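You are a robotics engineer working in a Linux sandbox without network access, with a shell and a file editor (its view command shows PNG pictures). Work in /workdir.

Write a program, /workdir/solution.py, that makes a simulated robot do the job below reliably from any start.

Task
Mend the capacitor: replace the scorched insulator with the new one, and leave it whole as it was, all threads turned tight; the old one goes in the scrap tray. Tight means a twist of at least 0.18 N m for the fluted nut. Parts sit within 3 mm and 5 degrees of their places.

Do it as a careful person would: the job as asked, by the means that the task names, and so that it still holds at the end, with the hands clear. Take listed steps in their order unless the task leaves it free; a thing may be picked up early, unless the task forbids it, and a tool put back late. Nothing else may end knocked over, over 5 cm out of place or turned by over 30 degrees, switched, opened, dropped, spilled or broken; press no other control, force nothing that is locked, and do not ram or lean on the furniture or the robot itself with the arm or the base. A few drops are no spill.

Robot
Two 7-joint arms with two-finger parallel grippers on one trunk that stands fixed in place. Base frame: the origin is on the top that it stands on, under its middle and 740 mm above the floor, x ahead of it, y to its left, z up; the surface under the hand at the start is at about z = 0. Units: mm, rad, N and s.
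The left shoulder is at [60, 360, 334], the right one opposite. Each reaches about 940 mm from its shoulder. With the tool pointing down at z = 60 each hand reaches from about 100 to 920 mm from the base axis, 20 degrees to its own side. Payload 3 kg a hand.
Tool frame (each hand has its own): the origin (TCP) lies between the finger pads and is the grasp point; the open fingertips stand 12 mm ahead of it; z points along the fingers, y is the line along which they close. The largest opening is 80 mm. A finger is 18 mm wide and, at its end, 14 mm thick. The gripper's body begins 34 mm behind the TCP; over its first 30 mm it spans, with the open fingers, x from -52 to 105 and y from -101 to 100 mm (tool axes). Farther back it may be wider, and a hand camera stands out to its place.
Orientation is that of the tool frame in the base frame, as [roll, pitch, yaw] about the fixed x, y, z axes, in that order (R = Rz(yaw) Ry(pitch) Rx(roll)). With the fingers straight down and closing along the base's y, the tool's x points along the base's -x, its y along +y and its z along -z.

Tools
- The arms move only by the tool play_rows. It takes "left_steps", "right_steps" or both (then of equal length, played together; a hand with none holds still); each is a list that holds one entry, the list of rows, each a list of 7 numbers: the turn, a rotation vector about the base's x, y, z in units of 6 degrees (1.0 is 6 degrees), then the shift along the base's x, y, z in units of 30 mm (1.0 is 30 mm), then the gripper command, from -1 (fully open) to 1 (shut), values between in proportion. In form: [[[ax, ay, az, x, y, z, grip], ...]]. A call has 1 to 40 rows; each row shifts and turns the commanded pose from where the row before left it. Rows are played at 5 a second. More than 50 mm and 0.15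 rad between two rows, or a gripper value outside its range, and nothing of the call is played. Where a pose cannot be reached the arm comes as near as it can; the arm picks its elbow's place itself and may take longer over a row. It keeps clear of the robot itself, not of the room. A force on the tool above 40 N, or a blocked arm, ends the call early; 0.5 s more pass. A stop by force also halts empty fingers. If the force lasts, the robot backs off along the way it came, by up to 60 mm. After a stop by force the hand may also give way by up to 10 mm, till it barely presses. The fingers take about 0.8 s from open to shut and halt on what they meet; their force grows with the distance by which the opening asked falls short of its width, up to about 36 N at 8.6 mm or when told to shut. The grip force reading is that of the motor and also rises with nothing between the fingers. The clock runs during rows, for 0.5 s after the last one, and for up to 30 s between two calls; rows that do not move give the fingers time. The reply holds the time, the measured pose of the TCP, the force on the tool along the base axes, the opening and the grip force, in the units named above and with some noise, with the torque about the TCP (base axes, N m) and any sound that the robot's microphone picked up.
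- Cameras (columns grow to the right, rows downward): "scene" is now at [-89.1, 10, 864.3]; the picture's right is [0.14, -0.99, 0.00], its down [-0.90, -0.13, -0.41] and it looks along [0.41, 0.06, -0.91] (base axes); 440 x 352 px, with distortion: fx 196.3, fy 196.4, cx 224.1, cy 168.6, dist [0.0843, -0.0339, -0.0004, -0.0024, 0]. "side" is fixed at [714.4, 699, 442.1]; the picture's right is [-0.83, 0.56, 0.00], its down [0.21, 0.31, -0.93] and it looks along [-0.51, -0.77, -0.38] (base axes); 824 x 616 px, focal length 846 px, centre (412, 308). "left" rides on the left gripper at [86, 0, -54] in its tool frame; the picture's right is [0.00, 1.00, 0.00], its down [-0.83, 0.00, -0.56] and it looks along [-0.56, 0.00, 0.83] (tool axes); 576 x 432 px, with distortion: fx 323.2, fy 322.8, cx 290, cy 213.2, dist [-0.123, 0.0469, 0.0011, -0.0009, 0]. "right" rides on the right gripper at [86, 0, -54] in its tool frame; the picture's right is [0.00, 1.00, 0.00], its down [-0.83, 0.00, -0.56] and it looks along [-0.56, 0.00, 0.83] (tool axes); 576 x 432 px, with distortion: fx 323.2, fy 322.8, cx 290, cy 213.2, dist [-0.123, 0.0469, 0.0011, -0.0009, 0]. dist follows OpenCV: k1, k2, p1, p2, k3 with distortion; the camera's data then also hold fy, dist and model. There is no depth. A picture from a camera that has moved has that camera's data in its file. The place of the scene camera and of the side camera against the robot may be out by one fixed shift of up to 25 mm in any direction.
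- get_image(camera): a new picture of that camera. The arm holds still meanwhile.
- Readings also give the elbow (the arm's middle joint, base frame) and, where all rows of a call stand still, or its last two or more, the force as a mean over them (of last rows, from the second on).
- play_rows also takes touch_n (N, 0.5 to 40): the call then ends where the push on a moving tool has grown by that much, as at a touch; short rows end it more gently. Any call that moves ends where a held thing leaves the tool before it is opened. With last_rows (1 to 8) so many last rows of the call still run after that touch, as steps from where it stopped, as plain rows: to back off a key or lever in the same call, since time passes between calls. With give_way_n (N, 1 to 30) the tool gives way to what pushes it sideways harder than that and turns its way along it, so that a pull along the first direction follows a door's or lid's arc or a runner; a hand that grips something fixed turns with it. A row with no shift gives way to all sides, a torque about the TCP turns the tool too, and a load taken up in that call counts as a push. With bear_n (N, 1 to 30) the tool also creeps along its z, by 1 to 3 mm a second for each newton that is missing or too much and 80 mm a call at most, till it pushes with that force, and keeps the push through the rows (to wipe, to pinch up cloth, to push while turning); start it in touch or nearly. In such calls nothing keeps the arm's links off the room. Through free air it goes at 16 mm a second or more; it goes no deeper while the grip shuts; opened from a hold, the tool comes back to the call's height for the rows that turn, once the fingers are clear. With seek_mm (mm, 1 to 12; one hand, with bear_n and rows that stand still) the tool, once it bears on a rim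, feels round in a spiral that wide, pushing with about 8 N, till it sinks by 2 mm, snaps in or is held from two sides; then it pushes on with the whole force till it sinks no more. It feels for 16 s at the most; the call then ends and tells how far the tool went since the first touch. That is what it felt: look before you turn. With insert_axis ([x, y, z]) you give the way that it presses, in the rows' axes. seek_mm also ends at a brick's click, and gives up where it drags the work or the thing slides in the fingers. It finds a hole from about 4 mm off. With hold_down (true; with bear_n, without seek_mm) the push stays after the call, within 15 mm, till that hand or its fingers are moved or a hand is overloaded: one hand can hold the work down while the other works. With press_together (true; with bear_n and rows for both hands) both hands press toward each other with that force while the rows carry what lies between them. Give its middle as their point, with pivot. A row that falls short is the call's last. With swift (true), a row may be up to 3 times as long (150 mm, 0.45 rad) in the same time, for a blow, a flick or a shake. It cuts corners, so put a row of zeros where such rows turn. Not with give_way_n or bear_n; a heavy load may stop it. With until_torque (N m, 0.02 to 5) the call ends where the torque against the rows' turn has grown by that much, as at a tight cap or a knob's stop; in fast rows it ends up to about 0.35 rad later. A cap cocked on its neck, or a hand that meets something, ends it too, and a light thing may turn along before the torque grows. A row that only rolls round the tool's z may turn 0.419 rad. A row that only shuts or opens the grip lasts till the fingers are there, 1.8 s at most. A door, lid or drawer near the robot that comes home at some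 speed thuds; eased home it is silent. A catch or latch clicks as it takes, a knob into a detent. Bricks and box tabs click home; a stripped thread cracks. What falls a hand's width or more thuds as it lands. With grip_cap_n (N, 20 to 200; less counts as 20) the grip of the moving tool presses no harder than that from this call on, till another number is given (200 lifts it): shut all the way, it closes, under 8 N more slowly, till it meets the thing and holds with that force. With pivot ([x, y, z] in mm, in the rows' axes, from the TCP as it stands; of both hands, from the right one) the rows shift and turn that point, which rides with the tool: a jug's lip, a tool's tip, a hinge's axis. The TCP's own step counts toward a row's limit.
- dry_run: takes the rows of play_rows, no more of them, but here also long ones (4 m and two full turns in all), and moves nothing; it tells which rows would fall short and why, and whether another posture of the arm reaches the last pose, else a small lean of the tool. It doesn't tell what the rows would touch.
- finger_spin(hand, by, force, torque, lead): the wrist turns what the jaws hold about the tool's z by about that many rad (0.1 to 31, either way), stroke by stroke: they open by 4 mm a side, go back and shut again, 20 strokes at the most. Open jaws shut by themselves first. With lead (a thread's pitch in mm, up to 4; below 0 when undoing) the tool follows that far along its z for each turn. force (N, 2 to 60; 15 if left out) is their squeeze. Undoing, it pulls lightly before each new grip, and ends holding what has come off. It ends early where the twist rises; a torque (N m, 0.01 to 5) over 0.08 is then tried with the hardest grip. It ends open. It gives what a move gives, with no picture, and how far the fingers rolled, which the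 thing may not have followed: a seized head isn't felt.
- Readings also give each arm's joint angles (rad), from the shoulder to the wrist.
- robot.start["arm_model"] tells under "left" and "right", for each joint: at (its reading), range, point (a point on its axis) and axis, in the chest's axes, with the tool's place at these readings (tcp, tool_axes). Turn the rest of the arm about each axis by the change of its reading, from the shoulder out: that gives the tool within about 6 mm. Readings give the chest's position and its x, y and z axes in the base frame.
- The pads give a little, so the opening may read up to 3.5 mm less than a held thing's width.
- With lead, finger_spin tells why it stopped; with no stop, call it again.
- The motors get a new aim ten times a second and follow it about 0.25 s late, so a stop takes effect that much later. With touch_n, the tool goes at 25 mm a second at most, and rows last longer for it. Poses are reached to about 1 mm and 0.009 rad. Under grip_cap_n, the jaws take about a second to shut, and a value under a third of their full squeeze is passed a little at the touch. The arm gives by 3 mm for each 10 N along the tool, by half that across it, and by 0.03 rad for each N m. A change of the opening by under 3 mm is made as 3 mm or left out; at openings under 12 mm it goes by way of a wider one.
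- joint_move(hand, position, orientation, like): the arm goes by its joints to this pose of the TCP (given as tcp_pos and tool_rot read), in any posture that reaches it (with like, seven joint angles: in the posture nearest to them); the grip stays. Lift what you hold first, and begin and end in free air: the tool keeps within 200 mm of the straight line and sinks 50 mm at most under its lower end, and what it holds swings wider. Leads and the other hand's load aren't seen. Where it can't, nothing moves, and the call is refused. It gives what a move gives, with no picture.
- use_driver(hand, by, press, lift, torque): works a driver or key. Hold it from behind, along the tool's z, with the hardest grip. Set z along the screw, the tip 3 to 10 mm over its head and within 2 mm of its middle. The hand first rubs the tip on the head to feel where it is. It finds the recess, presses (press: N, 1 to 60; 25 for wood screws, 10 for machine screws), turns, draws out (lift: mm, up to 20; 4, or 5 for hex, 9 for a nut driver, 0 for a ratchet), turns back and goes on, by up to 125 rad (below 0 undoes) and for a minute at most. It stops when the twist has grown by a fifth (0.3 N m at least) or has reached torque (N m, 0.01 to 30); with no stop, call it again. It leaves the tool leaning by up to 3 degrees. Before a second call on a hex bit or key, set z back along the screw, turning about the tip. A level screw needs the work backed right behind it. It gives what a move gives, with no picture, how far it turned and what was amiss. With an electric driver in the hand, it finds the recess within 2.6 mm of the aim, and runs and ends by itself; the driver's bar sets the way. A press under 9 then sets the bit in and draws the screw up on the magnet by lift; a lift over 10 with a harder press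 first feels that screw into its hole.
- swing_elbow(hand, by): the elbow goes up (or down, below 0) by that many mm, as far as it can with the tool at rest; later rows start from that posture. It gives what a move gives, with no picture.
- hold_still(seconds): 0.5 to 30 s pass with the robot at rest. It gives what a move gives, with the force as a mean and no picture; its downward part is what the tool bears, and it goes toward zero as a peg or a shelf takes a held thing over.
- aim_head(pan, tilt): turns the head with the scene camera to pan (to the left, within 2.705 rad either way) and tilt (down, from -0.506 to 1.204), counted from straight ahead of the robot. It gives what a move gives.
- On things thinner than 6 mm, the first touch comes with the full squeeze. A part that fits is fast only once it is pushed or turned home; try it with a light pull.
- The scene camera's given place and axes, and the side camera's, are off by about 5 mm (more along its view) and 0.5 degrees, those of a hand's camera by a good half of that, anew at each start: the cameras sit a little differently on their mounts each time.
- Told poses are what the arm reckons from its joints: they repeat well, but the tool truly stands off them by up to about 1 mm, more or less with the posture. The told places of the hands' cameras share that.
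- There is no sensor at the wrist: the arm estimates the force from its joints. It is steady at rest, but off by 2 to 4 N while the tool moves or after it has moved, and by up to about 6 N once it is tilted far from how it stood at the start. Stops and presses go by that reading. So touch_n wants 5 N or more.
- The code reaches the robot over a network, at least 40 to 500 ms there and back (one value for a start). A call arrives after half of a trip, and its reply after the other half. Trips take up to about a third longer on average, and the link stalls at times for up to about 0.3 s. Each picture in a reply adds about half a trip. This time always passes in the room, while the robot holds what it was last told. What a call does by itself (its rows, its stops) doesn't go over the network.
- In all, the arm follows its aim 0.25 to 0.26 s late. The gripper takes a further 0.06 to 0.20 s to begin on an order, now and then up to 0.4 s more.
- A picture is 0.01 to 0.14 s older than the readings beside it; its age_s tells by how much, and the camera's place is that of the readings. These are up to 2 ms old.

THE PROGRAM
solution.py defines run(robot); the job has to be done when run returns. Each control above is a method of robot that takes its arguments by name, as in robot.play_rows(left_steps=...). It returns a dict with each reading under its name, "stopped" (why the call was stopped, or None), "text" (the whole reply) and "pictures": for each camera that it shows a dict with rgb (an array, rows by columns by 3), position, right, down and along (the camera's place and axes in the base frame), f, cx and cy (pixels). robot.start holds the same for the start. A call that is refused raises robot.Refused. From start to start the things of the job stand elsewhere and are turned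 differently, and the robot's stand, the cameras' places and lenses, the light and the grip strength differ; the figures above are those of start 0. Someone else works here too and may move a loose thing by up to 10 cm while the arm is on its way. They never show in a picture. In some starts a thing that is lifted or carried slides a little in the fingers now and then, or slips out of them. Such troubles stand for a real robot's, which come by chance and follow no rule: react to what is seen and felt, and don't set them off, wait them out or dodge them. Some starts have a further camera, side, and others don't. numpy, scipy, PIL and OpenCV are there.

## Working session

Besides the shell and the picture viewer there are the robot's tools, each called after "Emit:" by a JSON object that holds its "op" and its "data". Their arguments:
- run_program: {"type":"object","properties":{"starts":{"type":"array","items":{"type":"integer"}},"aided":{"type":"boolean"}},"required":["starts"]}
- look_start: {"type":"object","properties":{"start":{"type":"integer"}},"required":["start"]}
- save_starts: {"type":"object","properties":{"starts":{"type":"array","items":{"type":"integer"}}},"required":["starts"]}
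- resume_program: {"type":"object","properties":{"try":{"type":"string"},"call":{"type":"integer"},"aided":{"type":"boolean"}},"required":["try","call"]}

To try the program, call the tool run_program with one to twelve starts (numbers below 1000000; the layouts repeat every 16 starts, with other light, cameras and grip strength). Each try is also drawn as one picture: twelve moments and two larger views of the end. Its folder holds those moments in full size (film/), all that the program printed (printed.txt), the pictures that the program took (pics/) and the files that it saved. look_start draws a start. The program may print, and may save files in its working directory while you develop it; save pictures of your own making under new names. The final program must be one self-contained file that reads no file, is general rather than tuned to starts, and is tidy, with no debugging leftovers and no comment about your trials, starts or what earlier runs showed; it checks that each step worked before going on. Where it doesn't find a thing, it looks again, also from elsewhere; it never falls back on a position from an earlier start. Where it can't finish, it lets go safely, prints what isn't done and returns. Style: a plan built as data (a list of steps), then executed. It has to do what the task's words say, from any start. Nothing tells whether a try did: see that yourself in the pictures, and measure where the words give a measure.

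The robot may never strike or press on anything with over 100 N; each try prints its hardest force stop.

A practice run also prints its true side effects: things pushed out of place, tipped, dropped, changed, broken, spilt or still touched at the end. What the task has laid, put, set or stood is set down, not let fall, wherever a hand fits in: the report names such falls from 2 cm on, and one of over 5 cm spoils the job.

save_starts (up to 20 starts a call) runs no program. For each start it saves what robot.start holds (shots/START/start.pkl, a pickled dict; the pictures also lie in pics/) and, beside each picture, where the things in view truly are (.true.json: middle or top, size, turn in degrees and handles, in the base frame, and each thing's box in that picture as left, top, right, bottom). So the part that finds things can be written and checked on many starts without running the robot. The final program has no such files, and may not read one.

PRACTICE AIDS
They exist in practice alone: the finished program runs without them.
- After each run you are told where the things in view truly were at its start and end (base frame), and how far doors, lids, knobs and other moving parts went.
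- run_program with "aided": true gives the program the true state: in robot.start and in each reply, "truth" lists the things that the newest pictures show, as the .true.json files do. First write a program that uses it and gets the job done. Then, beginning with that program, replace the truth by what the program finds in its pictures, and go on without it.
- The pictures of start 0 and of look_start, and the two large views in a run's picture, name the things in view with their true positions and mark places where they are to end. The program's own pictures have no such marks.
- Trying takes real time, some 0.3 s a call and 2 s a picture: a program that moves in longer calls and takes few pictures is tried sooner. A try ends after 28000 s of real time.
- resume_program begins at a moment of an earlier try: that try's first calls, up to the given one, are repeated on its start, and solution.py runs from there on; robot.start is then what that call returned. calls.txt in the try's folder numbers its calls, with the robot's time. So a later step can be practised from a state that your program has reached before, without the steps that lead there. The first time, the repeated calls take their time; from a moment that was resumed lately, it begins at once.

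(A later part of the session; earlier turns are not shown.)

```bash
cd /workdir; cat src/e_job.py
```

```text
# ---------------------------------------------------------------- the steps

class Job(Handling):
    """The steps of the plan. Each can be begun again after a setback, from whatever state that left."""

    home = None   # where the capacitor stood, if it had to be shifted

    def get_ready(self):
        """Raise both hands and park the left one."""
        for arm in (self.arm, self.idle_arm):
            arm.follow(at_height(arm.goal * LEVEL, max(arm.goal[2], 380)))
        spot = arm.shoulder[:2] + PARKING_RADIUS * heading(PARKING_AZIMUTH)
        arm.follow(*arm.curve(arm.goal, pose_at(*spot, PARKING_HEIGHT, PARKING_AZIMUTH)))

    def elbow_room(self, chassis):
        """How far the hand could roll on either nut of a capacitor at this pose, if it can handle the plates there."""
        costs = self.awkwardness(wound_ways(chassis + 60 * UP, math.pi), hand_underside(80), [self.capacitor])
        return min(max((np.ptp(run[:, 3]) for run in self.sweeps(nut, chassis, margin=12)), default=0)
                   for nut in self.things.values() if nut.kind is NUT) if costs.min() < 30 else 0.0

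    def shift_capacitor(self, pose):
        """Lift the whole capacitor just off the table by its post, and set it down at the pose."""
        def grasps_for_both_ends(capacitor):
            places, costs = self.grasps(capacitor)
            there = compose(pose + math.pi * round((capacitor.pose[3] - pose[3]) / math.pi) * TURN,
                            relative(capacitor.pose, places))
            return places, costs + self.awkwardness(there, hand_underside(CHASSIS.grip.opening), [capacitor], rise=50)

        arm, capacitor = self.arm, self.capacitor
        self.approach(capacitor, grasps_for_both_ends)
        arm.shut_on(capacitor)
        arm.take_up(capacitor)
        start, goal = arm.goal, at_height(arm.places_for(pose) * LEVEL, arm.goal[2])
        goal[3] = start[3] + wrap(goal[3] - start[3], math.pi)
        arm.play(paced([start, start + 10 * UP, goal + 10 * UP], 3, 0.02))
        arm.play(paced([arm.goal, goal], 1.5, 1))
        arm.let_go()
        self.come_clear()
        if not self.sight(capacitor, arm.look()):
            raise Setback("the capacitor is not where it was set down")

    def work_site(self):
        """The nearest pose on free table that leaves the hand enough room to work on the capacitor."""
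        here = self.capacitor.pose
        free = self.bare | np.isfinite(relief(here, CHASSIS, CHASSIS.solids, 25))
        free &= np.isinf(self.heights(12, [self.capacitor]))
        shifts = sorted(lattice(ticks(-156, 156, 12), ticks(-156, 156, 12)), key=np.linalg.norm)
        sites = [here + pose_at(*shift) for shift in shifts if np.linalg.norm(shift) < 160 and cell_values(
            free, spread_out(np.linspace(here, here + pose_at(*shift), 4), footprint(CHASSIS, 4))).all()]
        for enough in (4.4, 2.2, 1.0):
            for site in [here, *sites]:
                if self.elbow_room(site) > (enough / 2 + 0.5 if site is here else enough):
                    return site
        raise Setback("there is no room to work on the capacitor")

    def make_room(self, capacitor):
        """Shift the capacitor a little, if it stands too near the robot for the hand."""
        site = self.work_site()
        if distance(site, capacitor.pose) > 1:
            self.home = capacitor.pose if self.home is None else self.home
            self.shift_capacitor(site)
            if distance(site, capacitor.pose) > 10:
                raise Setback("the capacitor did not get to where it was to stand")
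        ways = wound_ways(capacitor.pose + 60 * UP, math.pi)
        costs = self.awkwardness(ways, hand_underside(80), [capacitor])
        capacitor.pose[3] = ways[(costs + 10 * np.abs(ways[:, 3] - self.arm.azimuth(ways) - 0.8)).argmin(), 3]

    def keep_room_for(self, *parts):
        """Choose a berth on the table for each of the parts that will need one, in this order."""
        for part in parts:
            if part.mounted or self.grasps(part)[1].min() > 45:
                poses, costs = self.berths(part)
                part.berth = poses[costs.argmin()] if np.isfinite(costs).any() else None
                if part.berth is None and part.mounted:
                    self.survey()
                    raise Setback(f"there is no room for the {part.name} on the table")

    def take_off(self, part):
        """Take the part off the capacitor and lay it aside."""
        if part.mounted and part.kind is NUT and not part.fell:
            self.unscrew(part)
        elif not self.arm.load:
            self.pick(part)
        self.check_hold(self.arm.look())
        self.lay_aside(part)

    def lies_in_tray(self, part):
        return gap_to(self.tray, spread_out(part.pose, footprint(part.kind))).max() < 0 and part.pose[2] < 12

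    def scrap(self, part):
        """Take the part off the capacitor and lay it in the scrap tray."""
        arm = self.arm
        if part.mounted or arm.load or not self.lies_in_tray(part):
            self.fetch(part)
            self.sight_past_load(self.tray)
            ways, slides = wound_ways(at_height(self.tray.pose, TRAY_FLOOR), math.pi), ticks(-22, 22, 4)
            places = arm.places_for(compose(ways[:, None], pose_at(slides)).reshape(-1, 6))
            costs = np.tile(np.abs(slides), len(ways)) + self.awkwardness(places, arm.underside(), [self.tray])
            if not self.set_down(self.choose(places, costs, "get into the scrap tray"), gap=7):
                raise Setback(f"the {part.name} met something on its way into the tray")
        self.sight(self.tray, self.look_at(self.tray.pose, 180, arm.goal[3] + self.twist))
        self.sight(part, arm.look())
        if not self.lies_in_tray(part):
            raise Setback(f"the {part.name} is not to be seen in the tray")

    def put_on(self, part):
        """Put the part on the studs."""
        arm, is_nut = self.arm, part.kind is NUT
        if not part.mounted or part.fell:
            self.fetch(part)
            height = self.lower_onto_studs(part)
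            if not -3 < height < (THREAD_LENGTH + 5 if is_nut else 4):
                raise Setback(f"the {part.name} came to rest {height:.1f} mm above its seat")
            arm.let_go()
            part.mounted, part.lift, part.berth = True, min(height, THREAD_LENGTH + 1) if is_nut else 0.0, None
        if not is_nut:
            self.rise(150)
            view = arm.look()
            if not self.sight(self.capacitor, view):
                raise Setback("the capacitor has moved")
            if not self.in_place(part, view):
                part.mounted, part.lost, part.fell = False, True, True
                raise Setback(f"the {part.name} is not to be seen on its seat")

    def screw_tight(self, nut):
        """Run the nut down and turn it till the twist rises, give it a firm turn more, and try the twist again."""
        arm, firm = self.arm, False
        self.approach(nut, self.turning_grasps)
        low, high = self.stroke_range(nut)
        self.run_down(nut, low, high)
        for torque in (0.3,) * 5 + (0.25,) * 4 + (0.21,) * 3:
            self.reach_round(nut, high)
            rolled = arm.spin(min(high - low, 2.0), torque)
            self.measure_lift(nut)
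            tight = rolled is not None and nut.lift < 0.9
            if tight and firm and rolled < 0.5:
                nut.lift = 0.0
                return
            firm = tight
            if firm:
                self.stroke(nut, high, high - 0.4)
                arm.set_jaws(NUT.grip.opening)
        raise Setback(f"the {nut.name} did not come tight")

    def put_back(self, capacitor):
        """Set the capacitor where it stood, if it was shifted."""
        if self.home is not None:
            self.shift_capacitor(self.home)
            if distance(capacitor.pose, self.home) > 15:
                raise Setback("the capacitor is not back where it stood")

    def inspect(self, capacitor):
        """See that every part sits in its place."""
        view = self.look_at(capacitor.pose, 170, capacitor.pose[3], ahead=35)
        if not self.sight(capacitor, view):
            raise Setback("the capacitor has moved")
        astray = [part.name for part in self.mounted() if not self.in_place(part, view)]
        if astray:
            raise Setback("not seen in its place: " + ", ".join(astray))

    def withdraw(self):
        self.travel(at_height(self.arm.in_the_open(self.arm.goal * LEVEL), 330))

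    def recover(self):
        """After a setback: open empty fingers, come up out of the things, and find what has fallen."""
        arm = self.arm
        self.twist = wrap(self.twist + 0.31, 0.8)
        if arm.load is self.capacitor:
            arm.feel(CHASSIS.grip.height, pace=1.5, force=25)
            arm.let_go()
        if not arm.load and arm.opening < arm.width - 5:
            arm.set_jaws(arm.width + 12)
        self.come_clear()
        for thing in self.things.values():
            if thing.lost:
                (self.hunt if thing is self.capacitor else self.track_down)(thing)

    def put_down(self):
        """Lay the load aside; where there is no room for that, set it on whatever is under the hand."""
        if self.arm.load:
            try:
                self.lay_aside(self.arm.load)
            finally:
                if self.arm.load:
                    self.arm.touch_down(-self.arm.hold[2])
                    self.arm.let_go()

    def give_up(self):
        """Put down what is held, and leave the hands clear."""
        for ending in (self.recover, self.put_down, self.withdraw):
            try:
                ending()
            except (Setback, self.robot.Refused) as trouble:
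                print(f"While letting go: {trouble}")


PLAN = [
    (Job.get_ready,),
    (Job.survey, "leaflet", "capacitor"),
    (Job.calibrate, "capacitor"),
    (Job.survey, "leaflet", "capacitor", "scrap tray", "new insulator"),
    (Job.make_room, "capacitor"),
    (Job.keep_room_for, "terminal plate", "clamp bridge", "new insulator", "first nut", "second nut"),
    (Job.take_off, "first nut"),
    (Job.take_off, "second nut"),
    (Job.take_off, "clamp bridge"),
    (Job.take_off, "terminal plate"),
    (Job.scrap, "scorched insulator"),
    (Job.put_on, "new insulator"),
    (Job.put_on, "terminal plate"),
    (Job.put_on, "clamp bridge"),
    (Job.put_on, "first nut"),
    (Job.screw_tight, "first nut"),
    (Job.put_on, "second nut"),
    (Job.screw_tight, "second nut"),
    (Job.put_back, "capacitor"),
    (Job.inspect, "capacitor"),
    (Job.withdraw,),
]
GOES = 6


def title(step):
    return " ".join([step[0].__name__.replace("_", " "), ", ".join(step[1:])]).strip()


def carry_out(job, step):
    """Have up to GOES goes at a step. Returns whether it worked."""
    action, *names = step
    for go in range(GOES):
        try:
            if go:
                job.recover()
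            action(job, *(job.things[name] for name in names))
            return True
        except (Setback, job.robot.Refused) as trouble:
            print(f"{title(step)}: {trouble}")
    return False


def run(robot):
    job = Job(robot)
    for number, step in enumerate(PLAN):
        if not carry_out(job, step):
            job.give_up()
            print("Not done: " + "; ".join(title(left) for left in PLAN[number:]))
            return
    print("The capacitor is mended and the scorched insulator lies in the scrap tray.")
```

```bash
cd /workdir; cat src/a_vision.py | sed -n 1,300p
```

```text
import copy
import math
import re
from dataclasses import dataclass, replace
from functools import partial
from itertools import islice

import cv2
import numpy as np
from scipy.spatial.transform import Rotation

# ---------------------------------------------------------------- poses and frames
# Lengths are mm, angles rad. A pose is (x, y, z, yaw, pitch, roll), and its frame a 4 x 4 matrix.
# The "hand frame" is the tool frame turned so that z points up and the hand camera looks along +x.

UP, TURN = np.eye(6)[2:4]
LEVEL = np.array([1, 1, 1, 1, 0, 0])
FLIP = np.diag([-1.0, 1.0, -1.0, 1.0])


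def pose_at(x=0.0, y=0.0, z=0.0, yaw=0.0, pitch=0.0, roll=0.0):
    """A pose, or an array of poses."""
    return np.stack(np.broadcast_arrays(x, y, z, yaw, pitch, roll), -1).astype(float)


def at_height(pose, z):
    return pose + (z - pose[2]) * UP


def frame(poses):
    x, y, z, *angles = np.moveaxis(poses, -1, 0)
    (cy, cp, cr), (sy, sp, sr), nil = np.cos(angles), np.sin(angles), 0 * x
    return np.moveaxis(np.array([[cy * cp, cy * sp * sr - sy * cr, cy * sp * cr + sy * sr, x],
                                 [sy * cp, sy * sp * sr + cy * cr, sy * sp * cr - cy * sr, y],
                                 [-sp, cp * sr, cp * cr, z], [nil, nil, nil, nil + 1]]), (0, 1), (-2, -1))


def pose_from(m, near_yaw=0.0):
    """The pose of a frame, with the yaw wound as near to near_yaw as whole turns allow."""
    yaw = near_yaw + wrap(np.arctan2(m[..., 1, 0], m[..., 0, 0]) - near_yaw)
    return pose_at(*np.moveaxis(m[..., :3, 3], -1, 0), yaw,
                   -np.arcsin(m[..., 2, 0]), np.arctan2(m[..., 2, 1], m[..., 2, 2]))


def compose(poses, offsets):
    """What lies at the offsets in the frames of the poses."""
    return pose_from(frame(poses) @ frame(offsets), poses[..., 3] + offsets[..., 3])


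def relative(pose, others):
    """The offsets at which the other poses lie in the frame of the pose."""
    return pose_from(inverse(frame(pose)) @ frame(others), others[..., 3] - pose[3])


def apply(m, points):
    return np.asarray(points, float) @ m[:3, :3].T + m[:3, 3]


def spread_out(poses, points):
    """For each of the poses, where points (xy or xyz) lie that are given in its frame."""
    m, n = frame(poses), points.shape[1]
    return points @ m[..., :n, :n].swapaxes(-1, -2) + m[..., None, :n, 3]


def inverse(m):
    return np.linalg.inv(m)


def distance(a, b):
    """How far apart two points or poses are, as seen from above."""
    return np.linalg.norm(a[..., :2] - b[..., :2], axis=-1)


def mismatch(a, b):
    """How much two poses differ, with 0.01 rad counting as a millimetre."""
    return np.linalg.norm((a - b) * [1, 1, 1, 100, 100, 100], axis=-1)


def lattice(*axes):
    return np.stack(np.meshgrid(*axes, indexing="ij"), -1).reshape(-1, len(axes)).astype(float)


def ticks(low, high, step):
    return np.linspace(low, high, math.ceil((high - low) / step) + 1)


def heading(angle):
    return np.array([np.cos(angle), np.sin(angle)])


def wrap(angle, period=2 * math.pi):
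    return (angle + period / 2) % period - period / 2


def hand_frame(reading, side):
    return frame(pose_at(*reading[side + "_tcp_pos"], *reading[side + "_tool_rot"][::-1])) @ FLIP


def camera_frame(picture):
    m = np.eye(4)
    m[:3] = np.column_stack([picture[key] for key in ("right", "down", "along", "position")])
    m[:3, :3] = Rotation.from_matrix(m[:3, :3]).as_matrix()
    return m


# ---------------------------------------------------------------- solids

def line(a, b, step=3.0):
    """Points along a straight edge, with its direction at each."""
    a, b = np.array(a, float), np.array(b, float)
    length = np.linalg.norm(b - a)
    n = int(np.clip(length / step, 2, 60))
    return np.hstack([a + np.outer((np.arange(n) + 0.5) / n, b - a), np.tile((b - a) / length, (n, 1))])


def arc(x, y, z, radius, middle=0.0, half=math.pi):
    """Points along a level arc, with its direction at each."""
    n = max(3, int(half * max(radius, 8) / 1.2))
    a = middle + half * (2 * (np.arange(n) + 0.5) / n - 1)
    c, s = np.cos(a), np.sin(a)
    return np.column_stack([x + radius * c, y + radius * s, np.full(n, z), -s, c, np.zeros(n)])


def crossing(start, step, low, high):
    """The stretch of t over which start + t * step lies between low and high."""
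    step = np.where(np.abs(step) < 1e-9, 1e-9, step)
    a, b = (low - start) / step, (high - start) / step
    return np.minimum(a, b), np.maximum(a, b)


@dataclass(frozen=True)
class Box:
    length: float
    width: float
    bottom: float
    top: float
    x: float = 0.0
    y: float = 0.0
    bevel: float = 0.0

    def edges(self, eye):
        corners = np.array([[1, -1], [1, 1], [-1, 1], [-1, -1]]) * [self.length / 2, self.width / 2] + [self.x, self.y]
        found = []
        for k, (a, b) in enumerate(zip(corners, np.roll(corners, -1, 0))):
            out = heading(k * math.pi / 2)
            slant = (eye[:2] - a) @ out / max(eye[2] - self.top, 1.0)
            levels = [(self.bevel, self.top) if slant < -1 else (0.0, self.top - self.bevel)]
            if slant * (self.top - self.bottom) > 0.012 * np.linalg.norm(eye - [*(a + b) / 2, self.top]):
                levels.append((0.0, self.bottom + self.bevel))
            found += [line([*a - inset * out, z], [*b - inset * out, z]) for inset, z in levels]
        return np.vstack(found)

    def hides(self, points, eye):
        half = np.array([self.length, self.width]) / 2 + 1.0
        low, high = [*([self.x, self.y] - half), self.bottom], [*([self.x, self.y] + half), self.top]
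        near, far = crossing(points, eye - points, np.array(low), np.array(high))
        return np.maximum(near.max(1), 1e-3) < np.minimum(far.min(1), 1.0)

    def heights(self, xy, margin):
        inside = (np.abs(xy - [self.x, self.y]) < np.array([self.length, self.width]) / 2 + margin).all(-1)
        return np.where(inside, self.top, -np.inf)


class Tub(Box):
    """A box with thin walls that is open at the top."""

    def heights(self, xy, margin):
        return np.where(np.isfinite(super().heights(xy, -3 - margin)), TRAY_FLOOR, super().heights(xy, margin))


@dataclass(frozen=True)
class Peg:
    radius: float
    bottom: float
    top: float
    x: float = 0.0
    y: float = 0.0
    bevel: float = 0.0

    def edges(self, eye):
        away = np.array([self.x, self.y]) - eye[:2]
        middle, top = math.atan2(away[1], away[0]), self.top - self.bevel
        if np.linalg.norm(away) * (top - self.bottom) < 0.01 * eye[2] ** 2 or np.linalg.norm(away) < 1.5 * self.radius:
            return arc(self.x, self.y, top, self.radius)
        half = math.acos(self.radius / np.linalg.norm(away))
        found = [arc(self.x, self.y, top, self.radius, middle, math.pi - half),
                 arc(self.x, self.y, self.bottom, self.radius, middle + math.pi, half)]
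        for side in (-half, half):
            foot = np.array([self.x, self.y]) - self.radius * heading(middle + side)
            found.append(line([*foot, self.bottom], [*foot, top], 1.2))
        return np.vstack(found)

    def hides(self, points, eye):
        step = eye - points
        near, far = crossing(points[:, 2], step[:, 2], self.bottom, self.top)
        near, far = np.maximum(near, 1e-3), np.minimum(far, 1.0)
        offset = points[:, :2] - [self.x, self.y]
        t = np.clip(-(offset * step[:, :2]).sum(1) / ((step[:, :2] ** 2).sum(1) + 1e-9), near, far)
        return (near < far) & (np.linalg.norm(offset + t[:, None] * step[:, :2], axis=1) < self.radius + 1.0)

    def heights(self, xy, margin):
        return np.where(np.linalg.norm(xy - [self.x, self.y], axis=-1) < self.radius + margin, self.top, -np.inf)


@dataclass(frozen=True)
class Ring:
    """The rim of a hole, or a round mark."""
    radius: float
    top: float
    x: float = 0.0
    y: float = 0.0

    def edges(self, eye):
        return arc(self.x, self.y, self.top, self.radius)

    def hides(self, points, eye):
        return np.zeros(len(points), bool)


@dataclass(frozen=True)
class Easel:
    """A sheet that leans back from y = foot, on a stand that reaches as far behind the origin."""
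    length: float
    foot: float
    slope: float
    top: float

    def edges(self, eye):
        x, back = self.length / 2, self.foot + (self.top - 4) / self.slope
        corners = [(-x, self.foot, 4), (x, self.foot, 4), (x, back, self.top), (-x, back, self.top)]
        return np.vstack([line(a, b) for a, b in zip(corners, corners[1:] + corners[:1])])

    def hides(self, points, eye):
        start, end = (self.slope * (p[..., 1] - self.foot) - p[..., 2] for p in (points, eye))
        met = points + (start / (start - end + 1e-9))[:, None] * (eye - points)
        return (start * end < 0) & (np.abs(met[:, 0]) < self.length / 2 + 5) & (met[:, 2] < self.top)

    def heights(self, xy, margin):
        inside = (np.abs(xy) < np.array([self.length / 2, -self.foot]) + margin).all(-1)
        return np.where(inside, np.clip(self.slope * (xy[..., 1] + margin - self.foot), 10, self.top), -np.inf)


def bodies(solids):
    return [solid for solid in solids if not isinstance(solid, Ring)]


def fingers(opening):
    """The two fingers in the hand frame."""
    pads = [Box(20, 17, -13, 14, 0, side * (opening / 2 + 8)) for side in (-1, 1)]
    return pads + [Box(24, 45, 10, 50, 0, side * (opening / 2 + 27)) for side in (-1, 1)]


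# ---------------------------------------------------------------- pictures

class View:
    """One picture of a hand camera, with the pose of the hand and what stands in its way."""

    def __init__(self, picture, hand, mount, screens):
        self.hand, self.mount, self.screens = hand, mount, screens
        self.from_base = inverse(hand @ mount)
        self.focal = np.array([picture["f"], picture.get("fy", picture["f"])])
        self.centre = np.array([picture["cx"], picture["cy"]])
        self.dist = np.resize(np.append(picture.get("dist", []), np.zeros(5)), 5)
        self.image = cv2.GaussianBlur(picture["rgb"].astype(np.float32), (0, 0), 0.7)
        self.log = np.log(cv2.GaussianBlur(self.image, (0, 0), 1.0) + 10)
        self.size = np.array(self.image.shape[1::-1])

    def screened_by(self, screens):
        """The same view with more screens: pairs of a frame (in the hand frame) and solids."""
        view = copy.copy(self)
        view.screens = self.screens + screens
        return view

    def project(self, points):
        """Pixels of points that are given in the camera's frame, and which of them are in the picture."""
        x, y = (points[..., k] / np.maximum(points[..., 2], 1.0) for k in (0, 1))
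        k1, k2, p1, p2, k3 = self.dist
        r2 = np.minimum(x * x + y * y, 2.5)
        gain = 1 + r2 * (k1 + r2 * (k2 + r2 * k3))
        pixels = np.stack([x * gain + 2 * p1 * x * y + p2 * (r2 + 2 * x * x),
                           y * gain + 2 * p2 * x * y + p1 * (r2 + 2 * y * y)], -1) * self.focal + self.centre
        return pixels, (points[..., 2] > 1) & (r2 < 2.5) & ((pixels > 3) & (pixels < self.size - 4)).all(-1)

    def screened(self, points):
        """Which points (camera frame) the screens hide."""
        hidden = np.zeros(len(points), bool)
        for pose, solids in self.screens:
            m = inverse(pose) @ self.mount
            local = np.asfortranarray(apply(m, points))
            for solid in solids:
                hidden |= solid.hides(local, m[:3, 3])
        return hidden

    def colours(self, points):
        """The log colours at those of the points (camera frame) that are to be seen."""
        pixels, seen = self.project(points)
        column, row = np.rint(pixels[seen & ~self.screened(points)]).astype(int).T
        return self.log[row, column]

    def outline(self, solids, to_camera):
```

```bash
cd /workdir; cat src/a_vision.py | sed -n 300,570p; cat dev/ed.py
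```

```text
    def outline(self, solids, to_camera):
        """The visible edge points of the solids: places, pixels and normals in the picture."""
        eye = inverse(to_camera)[:3, 3]
        found = []
        for solid in solids:
            edges = solid.edges(eye)
            for other in solids:
                if other is not solid:
                    edges = edges[~other.hides(edges[:, :3], eye)]
            found.append(edges)
        edges = np.vstack(found)
        points = apply(to_camera, edges[:, :3])
        pixels, inside = self.project(points)
        along = self.project(apply(to_camera, edges[:, :3] + 0.5 * edges[:, 3:]))[0] - pixels
        along /= np.linalg.norm(along, axis=1, keepdims=True) + 1e-9
        keep = inside & ~self.screened(points)
        return edges[keep, :3], pixels[keep], (along[:, ::-1] * [1, -1])[keep]

    def steepness(self, pixels, normals, offsets):
        """How fast the colour changes across each edge point, at the given offsets along its normal."""
        if not len(pixels):
            return np.zeros((0, len(offsets)))
        change = 0
        for sideways in (-1.5, 0, 1.5):
            at = (pixels + sideways * normals[:, ::-1] * [1, -1])[:, None] + offsets[:, None] * normals[:, None]
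            ahead, behind = (cv2.remap(self.image, (at + d * normals[:, None]).astype(np.float32), None,
                                       cv2.INTER_CUBIC, borderMode=cv2.BORDER_REPLICATE) for d in (0.5, -0.5))
            change = change + (ahead - behind) / 3
        return np.linalg.norm(change, axis=2)

    def nearest_edges(self, pixels, normals, span):
        """For each point the offset of the likeliest edge within span pixels, and a weight for it."""
        offsets = np.arange(-span - 0.5, span + 0.75, 0.5)
        steep = self.steepness(pixels, normals, offsets)
        left, mid, right = steep[:, :-2], steep[:, 1:-1], steep[:, 2:]
        clear = np.clip((mid - 1.5) / 6, 0, 1) * ((mid >= left) & (mid > right))
        best = (clear * np.minimum(mid, 25) ** 0.7 * np.exp(-(offsets[1:-1] / span) ** 2)).argmax(1)
        left, mid, right, clear = (a[np.arange(len(best)), best] for a in (left, mid, right, clear))
        return offsets[1 + best] + 0.25 * (right - left) / np.maximum(2 * mid - left - right, 1e-6) * (clear > 0), clear


def fit(views, solids, to_camera, start, spread, spans=(6, 3, 2, 2)):
    """Fit the edges of the solids to the pictures.

    to_camera(x, view) is their frame for the parameters x, which begin at start and are known to about spread;
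    the first two are level shifts. Returns the support, from 0 to 1, and the parameters. The support is the share
    of the visible edges that the pictures bear out, with lengthwise and crosswise edges counting alike.
    """
    steps = np.diag(spread)[np.flatnonzero(spread)]
    moved = np.zeros(len(steps))
    for span in spans:
        x, matches, weights, slack = start + moved @ steps, [], [], []
        for view in views:
            m = to_camera(x, view)
            points, pixels, normals = view.outline(solids, m)
            offsets, clear = view.nearest_edges(pixels, normals, span)
            matches.append((view, points, pixels + offsets[:, None] * normals, normals))
            weights.append(clear)
            slack.append(np.clip(0.6 * view.focal[0] / apply(m, points)[:, 2], 1.0, 1.8))
        weights = np.concatenate(weights)
        if len(weights) < 12:
            return 0.0, x

        def misses(values):
            return np.concatenate([((view.project(apply(to_camera(values, view), points))[0] - seen) * normals).sum(1)
                                   for view, points, seen, normals in matches])

        miss = misses(x)
        slopes = np.column_stack([(misses(x + 0.01 * step) - miss) * 100 for step in steps])
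        change = np.zeros(len(steps))
        for scale in (span / 2, span / 3, span / 4, span / 4):
            weighted = slopes.T * weights / (1 + ((miss + slopes @ change) / scale) ** 2)
            change = -np.linalg.solve(weighted @ slopes + np.eye(len(steps)), weighted @ miss + moved)
        moved += change
    x = start + moved @ steps
    shifts = slopes[:, :2] / (np.linalg.norm(slopes[:, :2], axis=1, keepdims=True) + 1e-9)
    borne = shifts[(np.abs(misses(x)) < np.concatenate(slack)) & (weights > 0.2)]
    return math.sqrt(max(np.linalg.det(borne.T @ borne), 0) / np.linalg.det(shifts.T @ shifts + np.eye(2))), x


def best_fits(views, solids, to_camera, starts, spread):
    """The fits from the most promising of the starts, the best first."""
    if len(starts) > 5:
        starts = sorted(starts, key=lambda start: -fit(views, solids, to_camera, start, spread, (6,))[0])[:5]
    return sorted((fit(views, solids, to_camera, start, spread) for start in starts), key=lambda found: -found[0])


def on_table(pose, view):
    return view.from_base @ frame(pose)


def in_hand(pose, view):
    return inverse(view.mount) @ frame(pose)


def level_map(view, values, xs, ys, z):
    """A picture's values laid onto the level z; NaN where that place isn't seen."""
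    grid = np.stack([*np.meshgrid(xs, ys, indexing="ij"), np.full((len(xs), len(ys)), z)], -1)
    points = apply(view.from_base, grid.reshape(-1, 3))
    pixels, seen = view.project(points)
    seen[seen] = ~view.screened(points[seen])
    laid = cv2.remap(values, pixels.reshape(len(xs), len(ys), 2).astype(np.float32), None, cv2.INTER_LINEAR)
    laid[~seen.reshape(len(xs), len(ys))] = np.nan
    return laid


def search(views, kind, centre, reach, yaws, grain):
    """The poses around centre, the best first, at which an outline stands out in the kind's tint."""
    cell = grain / 2
    steps = int(reach / grain)
    border = int((np.hypot(*kind.border[:, :2].T).max() + grain) / cell) + 2
    xs, ys = centre[:2, None] + cell * np.arange(-2 * steps - border, 2 * steps + border + 1)
    places = np.stack(np.meshgrid(xs[border:-border:2], ys[border:-border:2], indexing="ij"), -1)
    maps = {z: np.array([level_map(view, view.log @ np.float32(kind.tint), xs, ys, centre[2] + z) for view in views])
            for z in np.unique(kind.border[:, 4:])}
    to_eyes = np.float32([inverse(view.from_base)[:2, 3] - places for view in views])

    def at(z, offset):
        i, j = border + np.round(offset / cell).astype(int)
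        return maps[z][:, i:i + 4 * steps + 1:2, j:j + 4 * steps + 1:2]

    scores = []
    for yaw in yaws:
        turn = frame(yaw * TURN)[:2, :2]
        total = seen = 0
        for x, y, nx, ny, facing_z, averted_z in kind.border:
            point, out = turn @ [x, y], turn @ [nx, ny]
            contrast = at(averted_z, point - grain * out) - at(averted_z, point + grain * out)
            if facing_z != averted_z:
                contrast = np.where(to_eyes @ np.float32(out) > point @ out,
                                    at(facing_z, point - grain * out) - at(facing_z, point + grain * out), contrast)
            total = total + np.nansum(np.clip(contrast, -1, 1), 0)
            seen = seen + np.isfinite(contrast).sum(0)
        scores.append(total / (seen + 0.3 * len(kind.border)))
    scores = np.array(scores)
    best_yaw, scores = scores.argmax(0), scores.max(0)
    while scores.max() > 0.15:
        index = np.unravel_index(scores.argmax(), scores.shape)
        yield pose_at(*places[index], centre[2], yaws[best_yaw[index]])
        scores[distance(places, places[index]) < 4 * grain] = 0


def bare_table(views, xs, ys, sure_places):
    """Where the pictures show bare table: smooth, of the table's hue, and joined to the sure places."""
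    bare = np.zeros((len(xs), len(ys)), bool)
    sure = tuple(np.abs(axis[:, None] - sure_places[:, k]).argmin(0) for k, axis in enumerate((xs, ys)))
    for view in views:
        grey = view.log.mean(2)
        rough = np.hypot(cv2.Sobel(grey, cv2.CV_32F, 1, 0), cv2.Sobel(grey, cv2.CV_32F, 0, 1)) / 8
        layers = np.dstack([cv2.dilate(rough, np.ones((3, 3))), cv2.blur(view.log - grey[..., None], (5, 5))])
        laid = level_map(view, layers, xs, ys, 0.0)
        if np.isfinite(laid[sure][:, 0]).sum() < 10:
            continue
        hue = np.nanmedian(laid[sure], 0)[1:]
        smooth = (laid[..., 0] < 0.03) & (np.linalg.norm(laid[..., 1:] - hue, axis=2) < 0.08)
        smooth = cv2.morphologyEx(smooth.astype(np.uint8), cv2.MORPH_OPEN, np.ones((3, 3)))
        labels = cv2.connectedComponents(smooth, connectivity=4)[1]
        votes = np.bincount(labels[sure], minlength=labels.max() + 1)
        bare |= (labels > 0) & (votes[labels] >= 3)
    return bare


# ---------------------------------------------------------------- the things of the job
# Each has its origin under its middle and x along its length.

@dataclass(frozen=True)
class Grip:
    width: float        # between the shut jaws
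    height: float       # of the TCP over the thing's underside
    opening: float      # of the jaws on the way there
    play: float = 0.0   # how far from the middle the jaws may take it; 0 if they take it by a round part
    spare: float = 0.0  # how much deeper they go where it overhangs what it lies on


@dataclass(frozen=True, eq=False)
class Kind:
    length: float
    width: float
    height: float
    solids: tuple
    border: np.ndarray       # outline points: x, y, outward normal, height if that side is seen, height if not
    tint: tuple              # weights of log red, green, blue under which that outline stands out by about 1
    hue: tuple               # log of red and of blue over green, just inside that outline
    grip: Grip = None
    sure: float = 0.55       # the support from which a fit is believed
    grain: float = 6.0       # step of the search for it
    period: float = math.pi  # the turn after which it looks the same; 0 if round


def oblong_border(length, width, bottom, top):
    sides = [(length * t, s * width / 2, 0, s, bottom, top) for t in np.linspace(-0.44, 0.44, 8) for s in (-1, 1)]
    ends = [(s * length / 2, width * t, s, 0, bottom, top) for t in np.linspace(-0.3, 0.3, 5) for s in (-1, 1)]
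    return np.array(sides + ends, float)


def round_border(radius, bottom, top):
    return np.array([(*radius * heading(a), *heading(a), bottom, top) for a in np.arange(16) * math.pi / 8])


def easel_border(easel):
    foot = [(x, easel.foot, 0, -1, 4, 4) for x in np.linspace(-0.45, 0.45, 12) * easel.length]
    sides = [(s * easel.length / 2, easel.foot + z / easel.slope, s, 0, z + 4, z + 4)
             for z in (20, 50, 80, 120, 160, 200) for s in (-1, 1)]
    return np.array(foot + sides, float)


def holes(radius, top):
    return tuple(Ring(radius, top, x) for x in STUDS)


STUDS = (-50.0, 50.0)
STUD_TOP = 92.0
THREAD_LENGTH = 7.0
PITCH = 1.25
REST_HEIGHT = 22.0
TRAY_FLOOR = 4.0
BASE_TOP = 14.0
EASEL = Easel(420, -96, 1.73, 264)

CHASSIS = Kind(220, 110, STUD_TOP,
               (Box(220, 110, 0, BASE_TOP, bevel=2), Box(140, 40, 42, 48, bevel=0.5),
                *(Ring(3.3, 16.5, x, y) for x in (-95, 95) for y in (-40, 40)),
                *(Peg(4, 48, STUD_TOP, x, bevel=1.2) for x in STUDS)),
               oblong_border(220, 110, 2, 12), (-2.5, 0, 2.5), (-0.36, 0.28), Grip(14, 85, 30))
NEW_INSULATOR = Kind(176, 54, 5, (Box(176, 54, 0, 5), *holes(5, 5)), oblong_border(176, 54, 5, 5),
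                     (1, 1, 1), (-0.04, 0.01), Grip(54, 11.7, 78, 60, spare=5))
OLD_INSULATOR = replace(NEW_INSULATOR, tint=(1, 2.5, -2), hue=(0.06, -0.19))
TERMINAL_PLATE = Kind(140, 40, 38, (Box(140, 40, 0, 6, bevel=0.5), Peg(7, 6, 38, bevel=1), *holes(5, 6)),
                      round_border(7, 8, 37), (1, 1, -2), (0.2, -0.75), Grip(40, 12.9, 50, 40), grain=4)
BRIDGE = Kind(132, 28, 10, (Box(132, 28, 0, 10, bevel=0.3), Ring(8, 10), *holes(5, 10)),
              oblong_border(132, 28, 0, 10), (2.5, -1, -2), (0.24, -0.12), Grip(28, 13.8, 40, 45))
NUT = Kind(26, 26, 14, (Peg(12.15, 3, 14, bevel=0.3), Ring(4.2, 14)), round_border(12.2, 3, 14),
           (-0.7, -0.7, -0.7), (-0.05, 0.04), Grip(24.5, 14, 38), grain=4, period=0)
TRAY = Kind(240, 110, 35, (Tub(240, 110, 0, 35, bevel=1),), oblong_border(240, 110, 0, 35),
            (1.4, -0.7, -0.7), (1.0, 0.1), sure=0.38)
LEAFLET = Kind(420, 193, 265, (EASEL,), easel_border(EASEL), (1.6, 1, 0.4), (-0.02, -0.03),
               grain=9, period=2 * math.pi)


def has_hue(views, kind, pose):
    """Whether enough is to be seen of a thing at this pose, and of its kind's hue, however washed out by glare."""
    rim = np.column_stack([kind.border[:, :2] - 4 * kind.border[:, 2:4], kind.border[:, 5]])
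    colours = [view.colours(apply(on_table(pose, view), rim)) for view in views]
    if max(map(len, colours)) < 0.4 * len(rim):
        return False
    red, green, blue = np.median(np.vstack(colours), 0)
    shades = np.outer(np.linspace(0.4, 1.3, 10), kind.hue)
    return np.linalg.norm([red - green, blue - green] - shades, axis=1).min() < 0.11


def leeway(kind, doubt):
    """How far a fit may move a thing of this kind from where it begins."""
    if not kind.period:
        return pose_at(kind.grain, kind.grain, 0.05 * doubt ** 2)
    return pose_at(kind.grain, kind.grain, doubt, 1.6 * kind.grain / kind.length)


def likely_poses(views, kind, middle, reach, allowed):
    """Allowed level poses, at the height of middle and within reach of it, at which the views suggest such a thing."""
    is_round = np.ptp(np.hypot(*kind.border[:, :2].T)) < 1
    notch = 1.6 * kind.grain / kind.length
    turns = np.arange(-kind.period / 2, kind.period / 2, notch) if kind.period else np.zeros(1)
    coarse, fine = (np.zeros(1), np.zeros(1)) if is_round else (turns, notch * np.linspace(-1, 1, 7))
    rough = islice(filter(allowed, search(views, kind, middle, reach, middle[3] + coarse, kind.grain)), 25)
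    poses = (next(search(views, kind, pose, 1.7 * kind.grain, pose[3] + fine, kind.grain / 2.5), pose)
             for pose in rough)
    return [pose + turn * TURN for pose in islice((pose for pose in poses if has_hue(views, kind, pose)), 5)
            for turn in (turns[::2] if is_round else [0])]
def sub(f,a,b,n=1):
    p='/workdir/'+f if '/' in f else '/workdir/src/'+f; s=open(p).read()
    assert s.count(a)==n,(f,a,s.count(a)); open(p,'w').write(s.replace(a,b))
def between(f,a,b,new):
    p='/workdir/'+f if '/' in f else '/workdir/src/'+f; s=open(p).read()
    assert s.count(a)==1,(f,a,s.count(a)); i=s.index(a); j=s.index(b,i+1) if b else len(s)
    open(p,'w').write(s[:i]+new+s[j:])
```

```bash
cd /workdir; cat dev/harness.py; cat dev/mock.py; cat dev/rd.py; cat dev/lg.sh
```

```text
# ================================================================ DEV HARNESS (never in the final build)
import pickle as _pk, time as _tm, traceback as _tb, os as _os, glob as _gl
_REPLAY = globals().get("_REPLAY")      # (folder, number of calls)
_STOP = globals().get("_STOP")
_EXP = globals().get("_EXP")            # file that takes over when the replay ends
class _Takeover(BaseException): pass
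_real_run = run
_L = []
_state = dict(clock=0.0, depth=0, truth={}, n=0, log=None, pics=0)

def _log(*a):
    line = "%4d %6.1f %s%s" % (_state["n"], _state["clock"], " " * _state["depth"], " ".join(str(x) for x in a))
    _state["log"].write(line + "\n"); _state["log"].flush()

def _r(x, d=1):
    if isinstance(x, Thing): return x.name
    if isinstance(x, View): return "view"
    if isinstance(x, Arm): return x.side
    if isinstance(x, np.ndarray):
        if x.ndim > 1 or x.size > 12: return "arr%s" % (x.shape,)
        if len(x) == 6 and abs(x[4:]).max() < 0.0005: x = x[:4]
        return "[" + " ".join(("%.1f" if i < 3 else "%.3f") % v for i, v in enumerate(x)) + "]"
    if isinstance(x, (float, np.floating)): return "%.2f" % x
    if isinstance(x, (list, tuple)): return "(" + ",".join(_r(v) for v in x[:5]) + ")"
    return str(x)

class _Spy:
    def __init__(s, robot, old=None):
        s._r, s._old, s.Refused = robot, old or [], robot.Refused
        s.start = s._old[0] if s._old else robot.start
        s._f = open("calls.pkl", "wb"); s._dump(s.start); s._old = s._old[1:]
    def _dump(s, x):
        _pk.dump(x, s._f); s._f.flush()
    def __getattr__(s, name):
        def call(**k):
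            if s._old:
                nm, kk, r = s._old.pop(0)
                if nm != name: raise RuntimeError("replay diverged: %s / %s" % (nm, name))
                if name == "play_rows":
                    key = [q for q in k if q.endswith("_steps")][0]
                    a, b = np.array(k[key]), np.array(kk.get(key, [[[0]]]))
                    if a.shape != b.shape or np.abs(a - b).max() > 0.02: _log("REPLAY DIFFERS", a.shape, b.shape)
                if isinstance(r, dict):
                    r = dict(r); r["pictures"] = {c: dict(p, rgb=cv2.imdecode(p["rgb"], 1)) for c, p in r.get("pictures", {}).items()}
            else:
                if _EXP and not _state.get("taken"): _state["taken"] = 1; raise _Takeover
                try: r = getattr(s._r, name)(**k)
                except s._r.Refused as e: r = str(e)
            _state["n"] += 1
            if isinstance(r, str):
                s._dump((name, k, r)); _log("REFUSED", name, r); raise s.Refused(r)
            s._dump((name, k, dict(r, pictures={c: dict(p, rgb=cv2.imencode(".jpg", p["rgb"], [cv2.IMWRITE_JPEG_QUALITY, 100, cv2.IMWRITE_JPEG_SAMPLING_FACTOR, cv2.IMWRITE_JPEG_SAMPLING_FACTOR_444])[1] if _state["n"] > 900 else cv2.imencode(".png", p["rgb"], [cv2.IMWRITE_PNG_COMPRESSION, 6])[1]) for c, p in (r.get("pictures") or {}).items()})))
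            _state["clock"] = r.get("clock", _state["clock"])
            if name == "get_image":
                _state["truth"] = r.get("truth") or []; _log("PIC", k["camera"]); _watch()
            if name == "dry_run" and "fall short" in r["text"]: _log("dry:", r["text"].replace("\n", " / ")[:230])
            if name in ("finger_spin", "joint_move") or r.get("stopped") and "as much as" not in r["text"]:
                _log(name.upper(), {q: v for q, v in k.items() if "steps" not in q and name != "joint_move"}, [l for l in r["text"].split("\n") if not l.startswith(("left_", "right_", "chest", "head", "clock"))], r.get("right_tcp_pos"), r.get("right_width"), r.get("right_joint angles"))
            elif name == "play_rows":
                odd = [l for l in r["text"].split("\n") if not l.startswith(("left_", "right_", "chest", "head", "clock", "stops so far", "right joints", "left joints")) and "as much as" not in l]
                if odd: _log("NOTE", odd)
            return r
        return call

def _watch():
    """Log true changes of things that the program doesn't expect."""
    seen, job = _state.setdefault("seen", {}), _state.get("job")
    for t in _state["truth"]:
        if "centre" not in t or t["name"] in ("stand-off", "lower plate"): continue
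        c = np.array(t["centre"], float)
        mine = [q for q in job.things.values() if _TRUE.get(q.name, q.name) == t["name"]]
        known = [job.arm.load_pose() if q is job.arm.load else job.pose_of(q) for q in mine if (job.capacitor.pose if q.mounted else q.pose) is not None]
        off = min([np.linalg.norm(k[:2] - c[:2]) for k in known], default=None)
        old = seen.setdefault(t["name"], [])
        new = bool(old) and min(np.linalg.norm(c - o) for o in old[-4:]) > 8
        if (new and off is not None and off > 12) or ((t.get("tilt") or 0) > 8 and new): _log("UNEXPECTED", t["name"], t["centre"], "yaw", t.get("yaw"), "tilt", t.get("tilt"), "was", old[-1])
        if new or not old: old.append(c)
    lost = [q for q in job.things.values() if q.lost]
    for q in lost: _log("LOST TRUTH", q.name, [(t["centre"], t.get("yaw"), t.get("tilt")) for t in _state["truth"] if t["name"] == _TRUE.get(q.name, q.name)])

_TRUE = {"capacitor": "capacitor chassis", "first nut": "fluted nut", "second nut": "fluted nut"}
def _truth(thing, near):
    c = [t for t in _state["truth"] if t["name"] == _TRUE.get(thing.name, thing.name) and "centre" in t]
    if not c or near is None: return ""
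    t = min(c, key=lambda t: np.linalg.norm(np.array(t["centre"][:2]) - near[:2]))
    return "TRUE d=%s dz=%.0f dyaw=%.0f tilt=%s" % (np.round(near[:2] - t["centre"][:2], 1), near[2] + thing.kind.height / 2 - t["centre"][2], math.degrees(wrap(near[3] - math.radians(t["yaw"]), math.pi)) if thing.kind.period else 0, t.get("tilt"))

def _trace(cls, name, after=None, enter=True):
    f = getattr(cls, name)
    def g(self, *a, **k):
        head = "%s(%s)" % (name, ",".join([_r(x) for x in a] + ["%s=%s" % (q, _r(v)) for q, v in k.items()]))
        if enter: _log(head); _state["depth"] += 1
        try: r = f(self, *a, **k)
        except Setback as e:
            if not hasattr(e, "seen"): e.seen = 1; _log("SETBACK", e)
            raise
        finally: _state["depth"] -= enter
        if after: _log("" if enter else head, "->", _r(r), after(self, *a))
        return r
    g.__name__ = name
    setattr(cls, name, g)

_fit0 = fit
def fit(views, solids, to_camera, start, spread, spans=(6, 3, 2, 2)):
    r = _fit0(views, solids, to_camera, start, spread, spans)
    if len(spans) > 1: _L.append(r)
    return r
def _best():
    r = sorted(_L, key=lambda f: -f[0]); _L.clear()
    keep = []
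    for s, x in r:
        if all(np.linalg.norm(x[:3] - y[:3]) > 1.5 for _, y in keep): keep.append((s, x))
    return " ".join("%.2f%s" % (s, _r(x)) for s, x in keep[:2])

for _n in "survey hunt track_down approach lift_off fetch lay_aside set_down sight_past_load unscrew recover shift_capacitor run_down".split():
    _trace(Job, _n)
_trace(Job, "calibrate", lambda s, t: _best() + " " + "cam " + _r(s.arm.mount[:3, 3]) + _truth(t, t.pose))
_trace(Job, "recognise", lambda s, t, *a: _best() + " " + _truth(t, t.pose), False)
_trace(Job, "check_hold", lambda s, *a: _best() + " hold " + _r(s.arm.hold) + " " + _truth(s.arm.load, s.arm.load_pose()), False)
_trace(Job, "in_place", lambda s, t, *a: _best() + " seat " + _r(s.seat_of(t)) + _truth(t, s.seat_of(t)), False)
_trace(Job, "measure_lift", lambda s, t: _best() + " lift %.2f " % t.lift + _truth(t, s.pose_of(t)), False)
_trace(Job, "lower_onto_studs", lambda s, t: "")
_trace(Job, "stroke_range", lambda s, t: "", False)
_trace(Job, "stroke", lambda s, t, *a: "z %.1f w %.1f e %s F %s" % (s.arm.place[2], s.arm.width, _r(s.arm.place - s.arm.goal), s.arm.reading[s.arm.side + "_ft_force"]), False)
_trace(Job, "travel", lambda s, *a: "at %s q %s" % (_r(s.arm.place), np.round(s.arm.reading[s.arm.side + "_joint angles"], 2).tolist()), False)
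_trace(Arm, "feel", lambda s, *a: "at %s F %s" % (_r(s.place), s.reading[s.side + "_ft_force"]), False)
_trace(Arm, "touch_down", lambda s, *a: "", False)
_trace(Arm, "seek", lambda s, *a: "at %s" % _r(s.place), False)
_trace(Job, "work_site", lambda s, *a: "", False)
_trace(Job, "choose", lambda s, p, c, *a: "cheapest %.0f" % c.min(), False)
_trace(Job, "keep_room_for", lambda s, *a: " ".join(_r(p.berth) for p in a), False)
_trace(Arm, "settle", lambda s, *a: "e %s trim %s" % (_r(s.place - s.goal), _r(s.trim)), False)
_trace(Arm, "take_up", lambda s, *a: "hold %s w %.1f f %s" % (_r(s.hold), s.width, s.reading[s.side + "_finger_force"]), False)
PLAN = [(getattr(Job, st[0].__name__), *st[1:]) for st in PLAN]

_carry0 = carry_out
def carry_out(job, step):
    _state["depth"] = 0; _log("=====", title(step), "real %.0f cpu %.0f" % (_tm.time() - _state["t0"], _tm.process_time()))
    _state["job"] = job
    if _STOP and title(step) == _STOP: raise SystemExit
    return _carry0(job, step)

def _load_calls(folder, n=10 ** 9):
    out = []
    with open(folder + "/calls.pkl", "rb") as f:
        try:
            while len(out) <= n: out.append(_pk.load(f))
        except EOFError: pass
    return out

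def run(robot):
    _state["log"], _state["t0"] = open("log.txt", "w"), _tm.time()
    try:
        try: _real_run(_Spy(robot, _load_calls(*_REPLAY) if _REPLAY else None))
        except _Takeover:
            _state["depth"] = 0; exec(_EXP_SRC, dict(globals(), job=_state["job"]))
    except SystemExit:
        print("stopped early")
    except Exception:
        _log(_tb.format_exc()); print(_tb.format_exc()[-900:])
    _log("END real %.0f" % (_tm.time() - _state["t0"]))
    print("calls", _state["n"], "clock %.0f" % _state["clock"], "real %.0f" % (_tm.time() - _state["t0"]))
"""Runs the whole plan on a kinematic mock robot with stubbed vision, to catch plain errors."""
exec(open('/workdir/dev/t13.py').read().split("def f(p)")[0])
import traceback
class Mock:
    class Refused(Exception): pass
    def __init__(s,start):
        s.start=start; s.r={k:v for k,v in start.items() if k!='pictures'}; s.n=0; s.rows=0; s.minclear=1e9
        s.yaw={}
        for side in ('left','right'): s.yaw[side]=Arm(s,side).place[3]
    def dry_run(s,**k): s.n+=1; return dict(text='')
    def play_rows(s,**k):
        s.n+=1
        for side in ('left','right'):
            if side+'_steps' not in k: continue
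            arm=s.job.arm if side=='right' else s.job.idle_arm
            rows=np.array(k[side+'_steps'][0]); assert 1<=len(rows)<=40 and np.isfinite(rows).all()
            s.rows+=len(rows)
            H=hand_frame(s.r,side)
            for r in rows:
                t=np.linalg.norm(r[:3])*math.radians(6); roll=np.abs(r[:2]).max()<0.02
                if np.linalg.norm(r[3:6])*30>50 or t>(0.419 if roll else 0.15): raise RuntimeError('row too long %s'%r)
                H[:3,:3]=Rotation.from_rotvec(r[:3]*6,degrees=True).as_matrix()@H[:3,:3]; H[:3,3]+=r[3:6]*30
                p=pose_from(H,s.yaw[side]); s.yaw[side]=p[3]
                if side=='right' and s.job.bare is not None: s.minclear=min(s.minclear,arm.clearance(p))
            s.r=dict(s.r); s.r[side+'_tcp_pos']=list(H[:3,3]); s.r[side+'_tool_rot']=list(pose_from(H@FLIP)[:2:-1])
            s.r[side+'_joint angles']=[0]*6+[arm.sense*(arm.azimuth(H[:3,3])-s.yaw[side])]
            w=(1-rows[-1,6])*40
            if w<1 and side=='right':
                w=arm.load.kind.grip.width if arm.load else min((t for t in s.job.things.values() if t.kind.grip),key=lambda t:np.linalg.norm(s.job.pose_of(t)[:3]+[0,0,t.kind.grip.height]-H[:3,3])).kind.grip.width
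            s.r[side+'_width']=w
        return dict(s.r,stopped=None,text='')
    def finger_spin(s,**k): s.r=dict(s.r,right_width=32); return dict(s.r,stopped=None,text='fingers rolled: 0.2 rose to the torque')
    def get_image(s,camera): s.n+=1; return dict(pictures={camera:s.start['pictures'][camera]})
def mock(s):
    known=bench(s); m=Mock(known.robot.start); job=m.job=Job(m)
    def recognise(thing,views,reach=130):
        if thing.pose is None: thing.pose=known.things[thing.name].pose.copy()
        thing.lost=False; return True
    job.recognise=recognise; job.check_hold=lambda v: True; job.in_place=lambda p,v: True
    job.measure_lift=lambda nut: None
    def cal(j,t): job.arm.doubt=1.0; [job.look_at(t.pose,z,turn,ahead=35) for z,turn in ((260, 0.0), (180, 1.5), (150, 3.0), (180, -1.5), (140, 0.0))]
    def td(z,early=7): job.arm.feel(z); return 0.0
    job.arm.touch_down=td
    globals()['bare_table']=lambda *a: known.bare
    t0=time.time()
    try:
        for st in PLAN:
            if st[0] is Job.calibrate: cal(job,job.capacitor); continue
            if not carry_out(job,st): job.give_up(); return '%d FAILED %s'%(s,title(st))
    except Exception: return '%d %s'%(s,traceback.format_exc()[-700:])
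    return '%d ok calls %d rows %d minclear %.0f cpu %.0f'%(s,m.n,m.rows,m.minclear,time.time()-t0)
if __name__=='__main__':
    from multiprocessing import Pool
    with Pool(2) as P:
        for o in P.imap(mock,[int(a) for a in sys.argv[1:]] or range(16)): print(o,flush=True)
"""rd.py RUN from to: the readings of those calls."""
import pickle,sys,numpy as np
a,b=int(sys.argv[2]),int(sys.argv[3])
with open(f'/workdir/runs/{sys.argv[1]}/calls.pkl','rb') as f:
    for n in range(b+1):
        c=pickle.load(f)
        if n>=a and isinstance(c[2],dict) and 'right_width' in c[2]:
            r=c[2]; rows=c[1].get('right_steps',[[]])[0]
            print(n,c[0],len(rows),np.round(np.sum(rows,0)[3:6]*30,1) if rows else '',r['right_tcp_pos'],r['right_tool_rot'],'F',r['right_ft_force'],'T',r['right_torque'],'w',r['right_width'],r['right_finger_force'],(r['stopped'] or '')[:50],'q6 %.2f'%r['right_joint angles'][5])
#!/bin/bash
# lg.sh run from to [width]
grep -v "joints allow a turn\| PIC " /workdir/runs/$1/log.txt | awk -v a=$2 -v b=$3 '$1>=a && $1<=b' | cut -c1-${4:-190}
```

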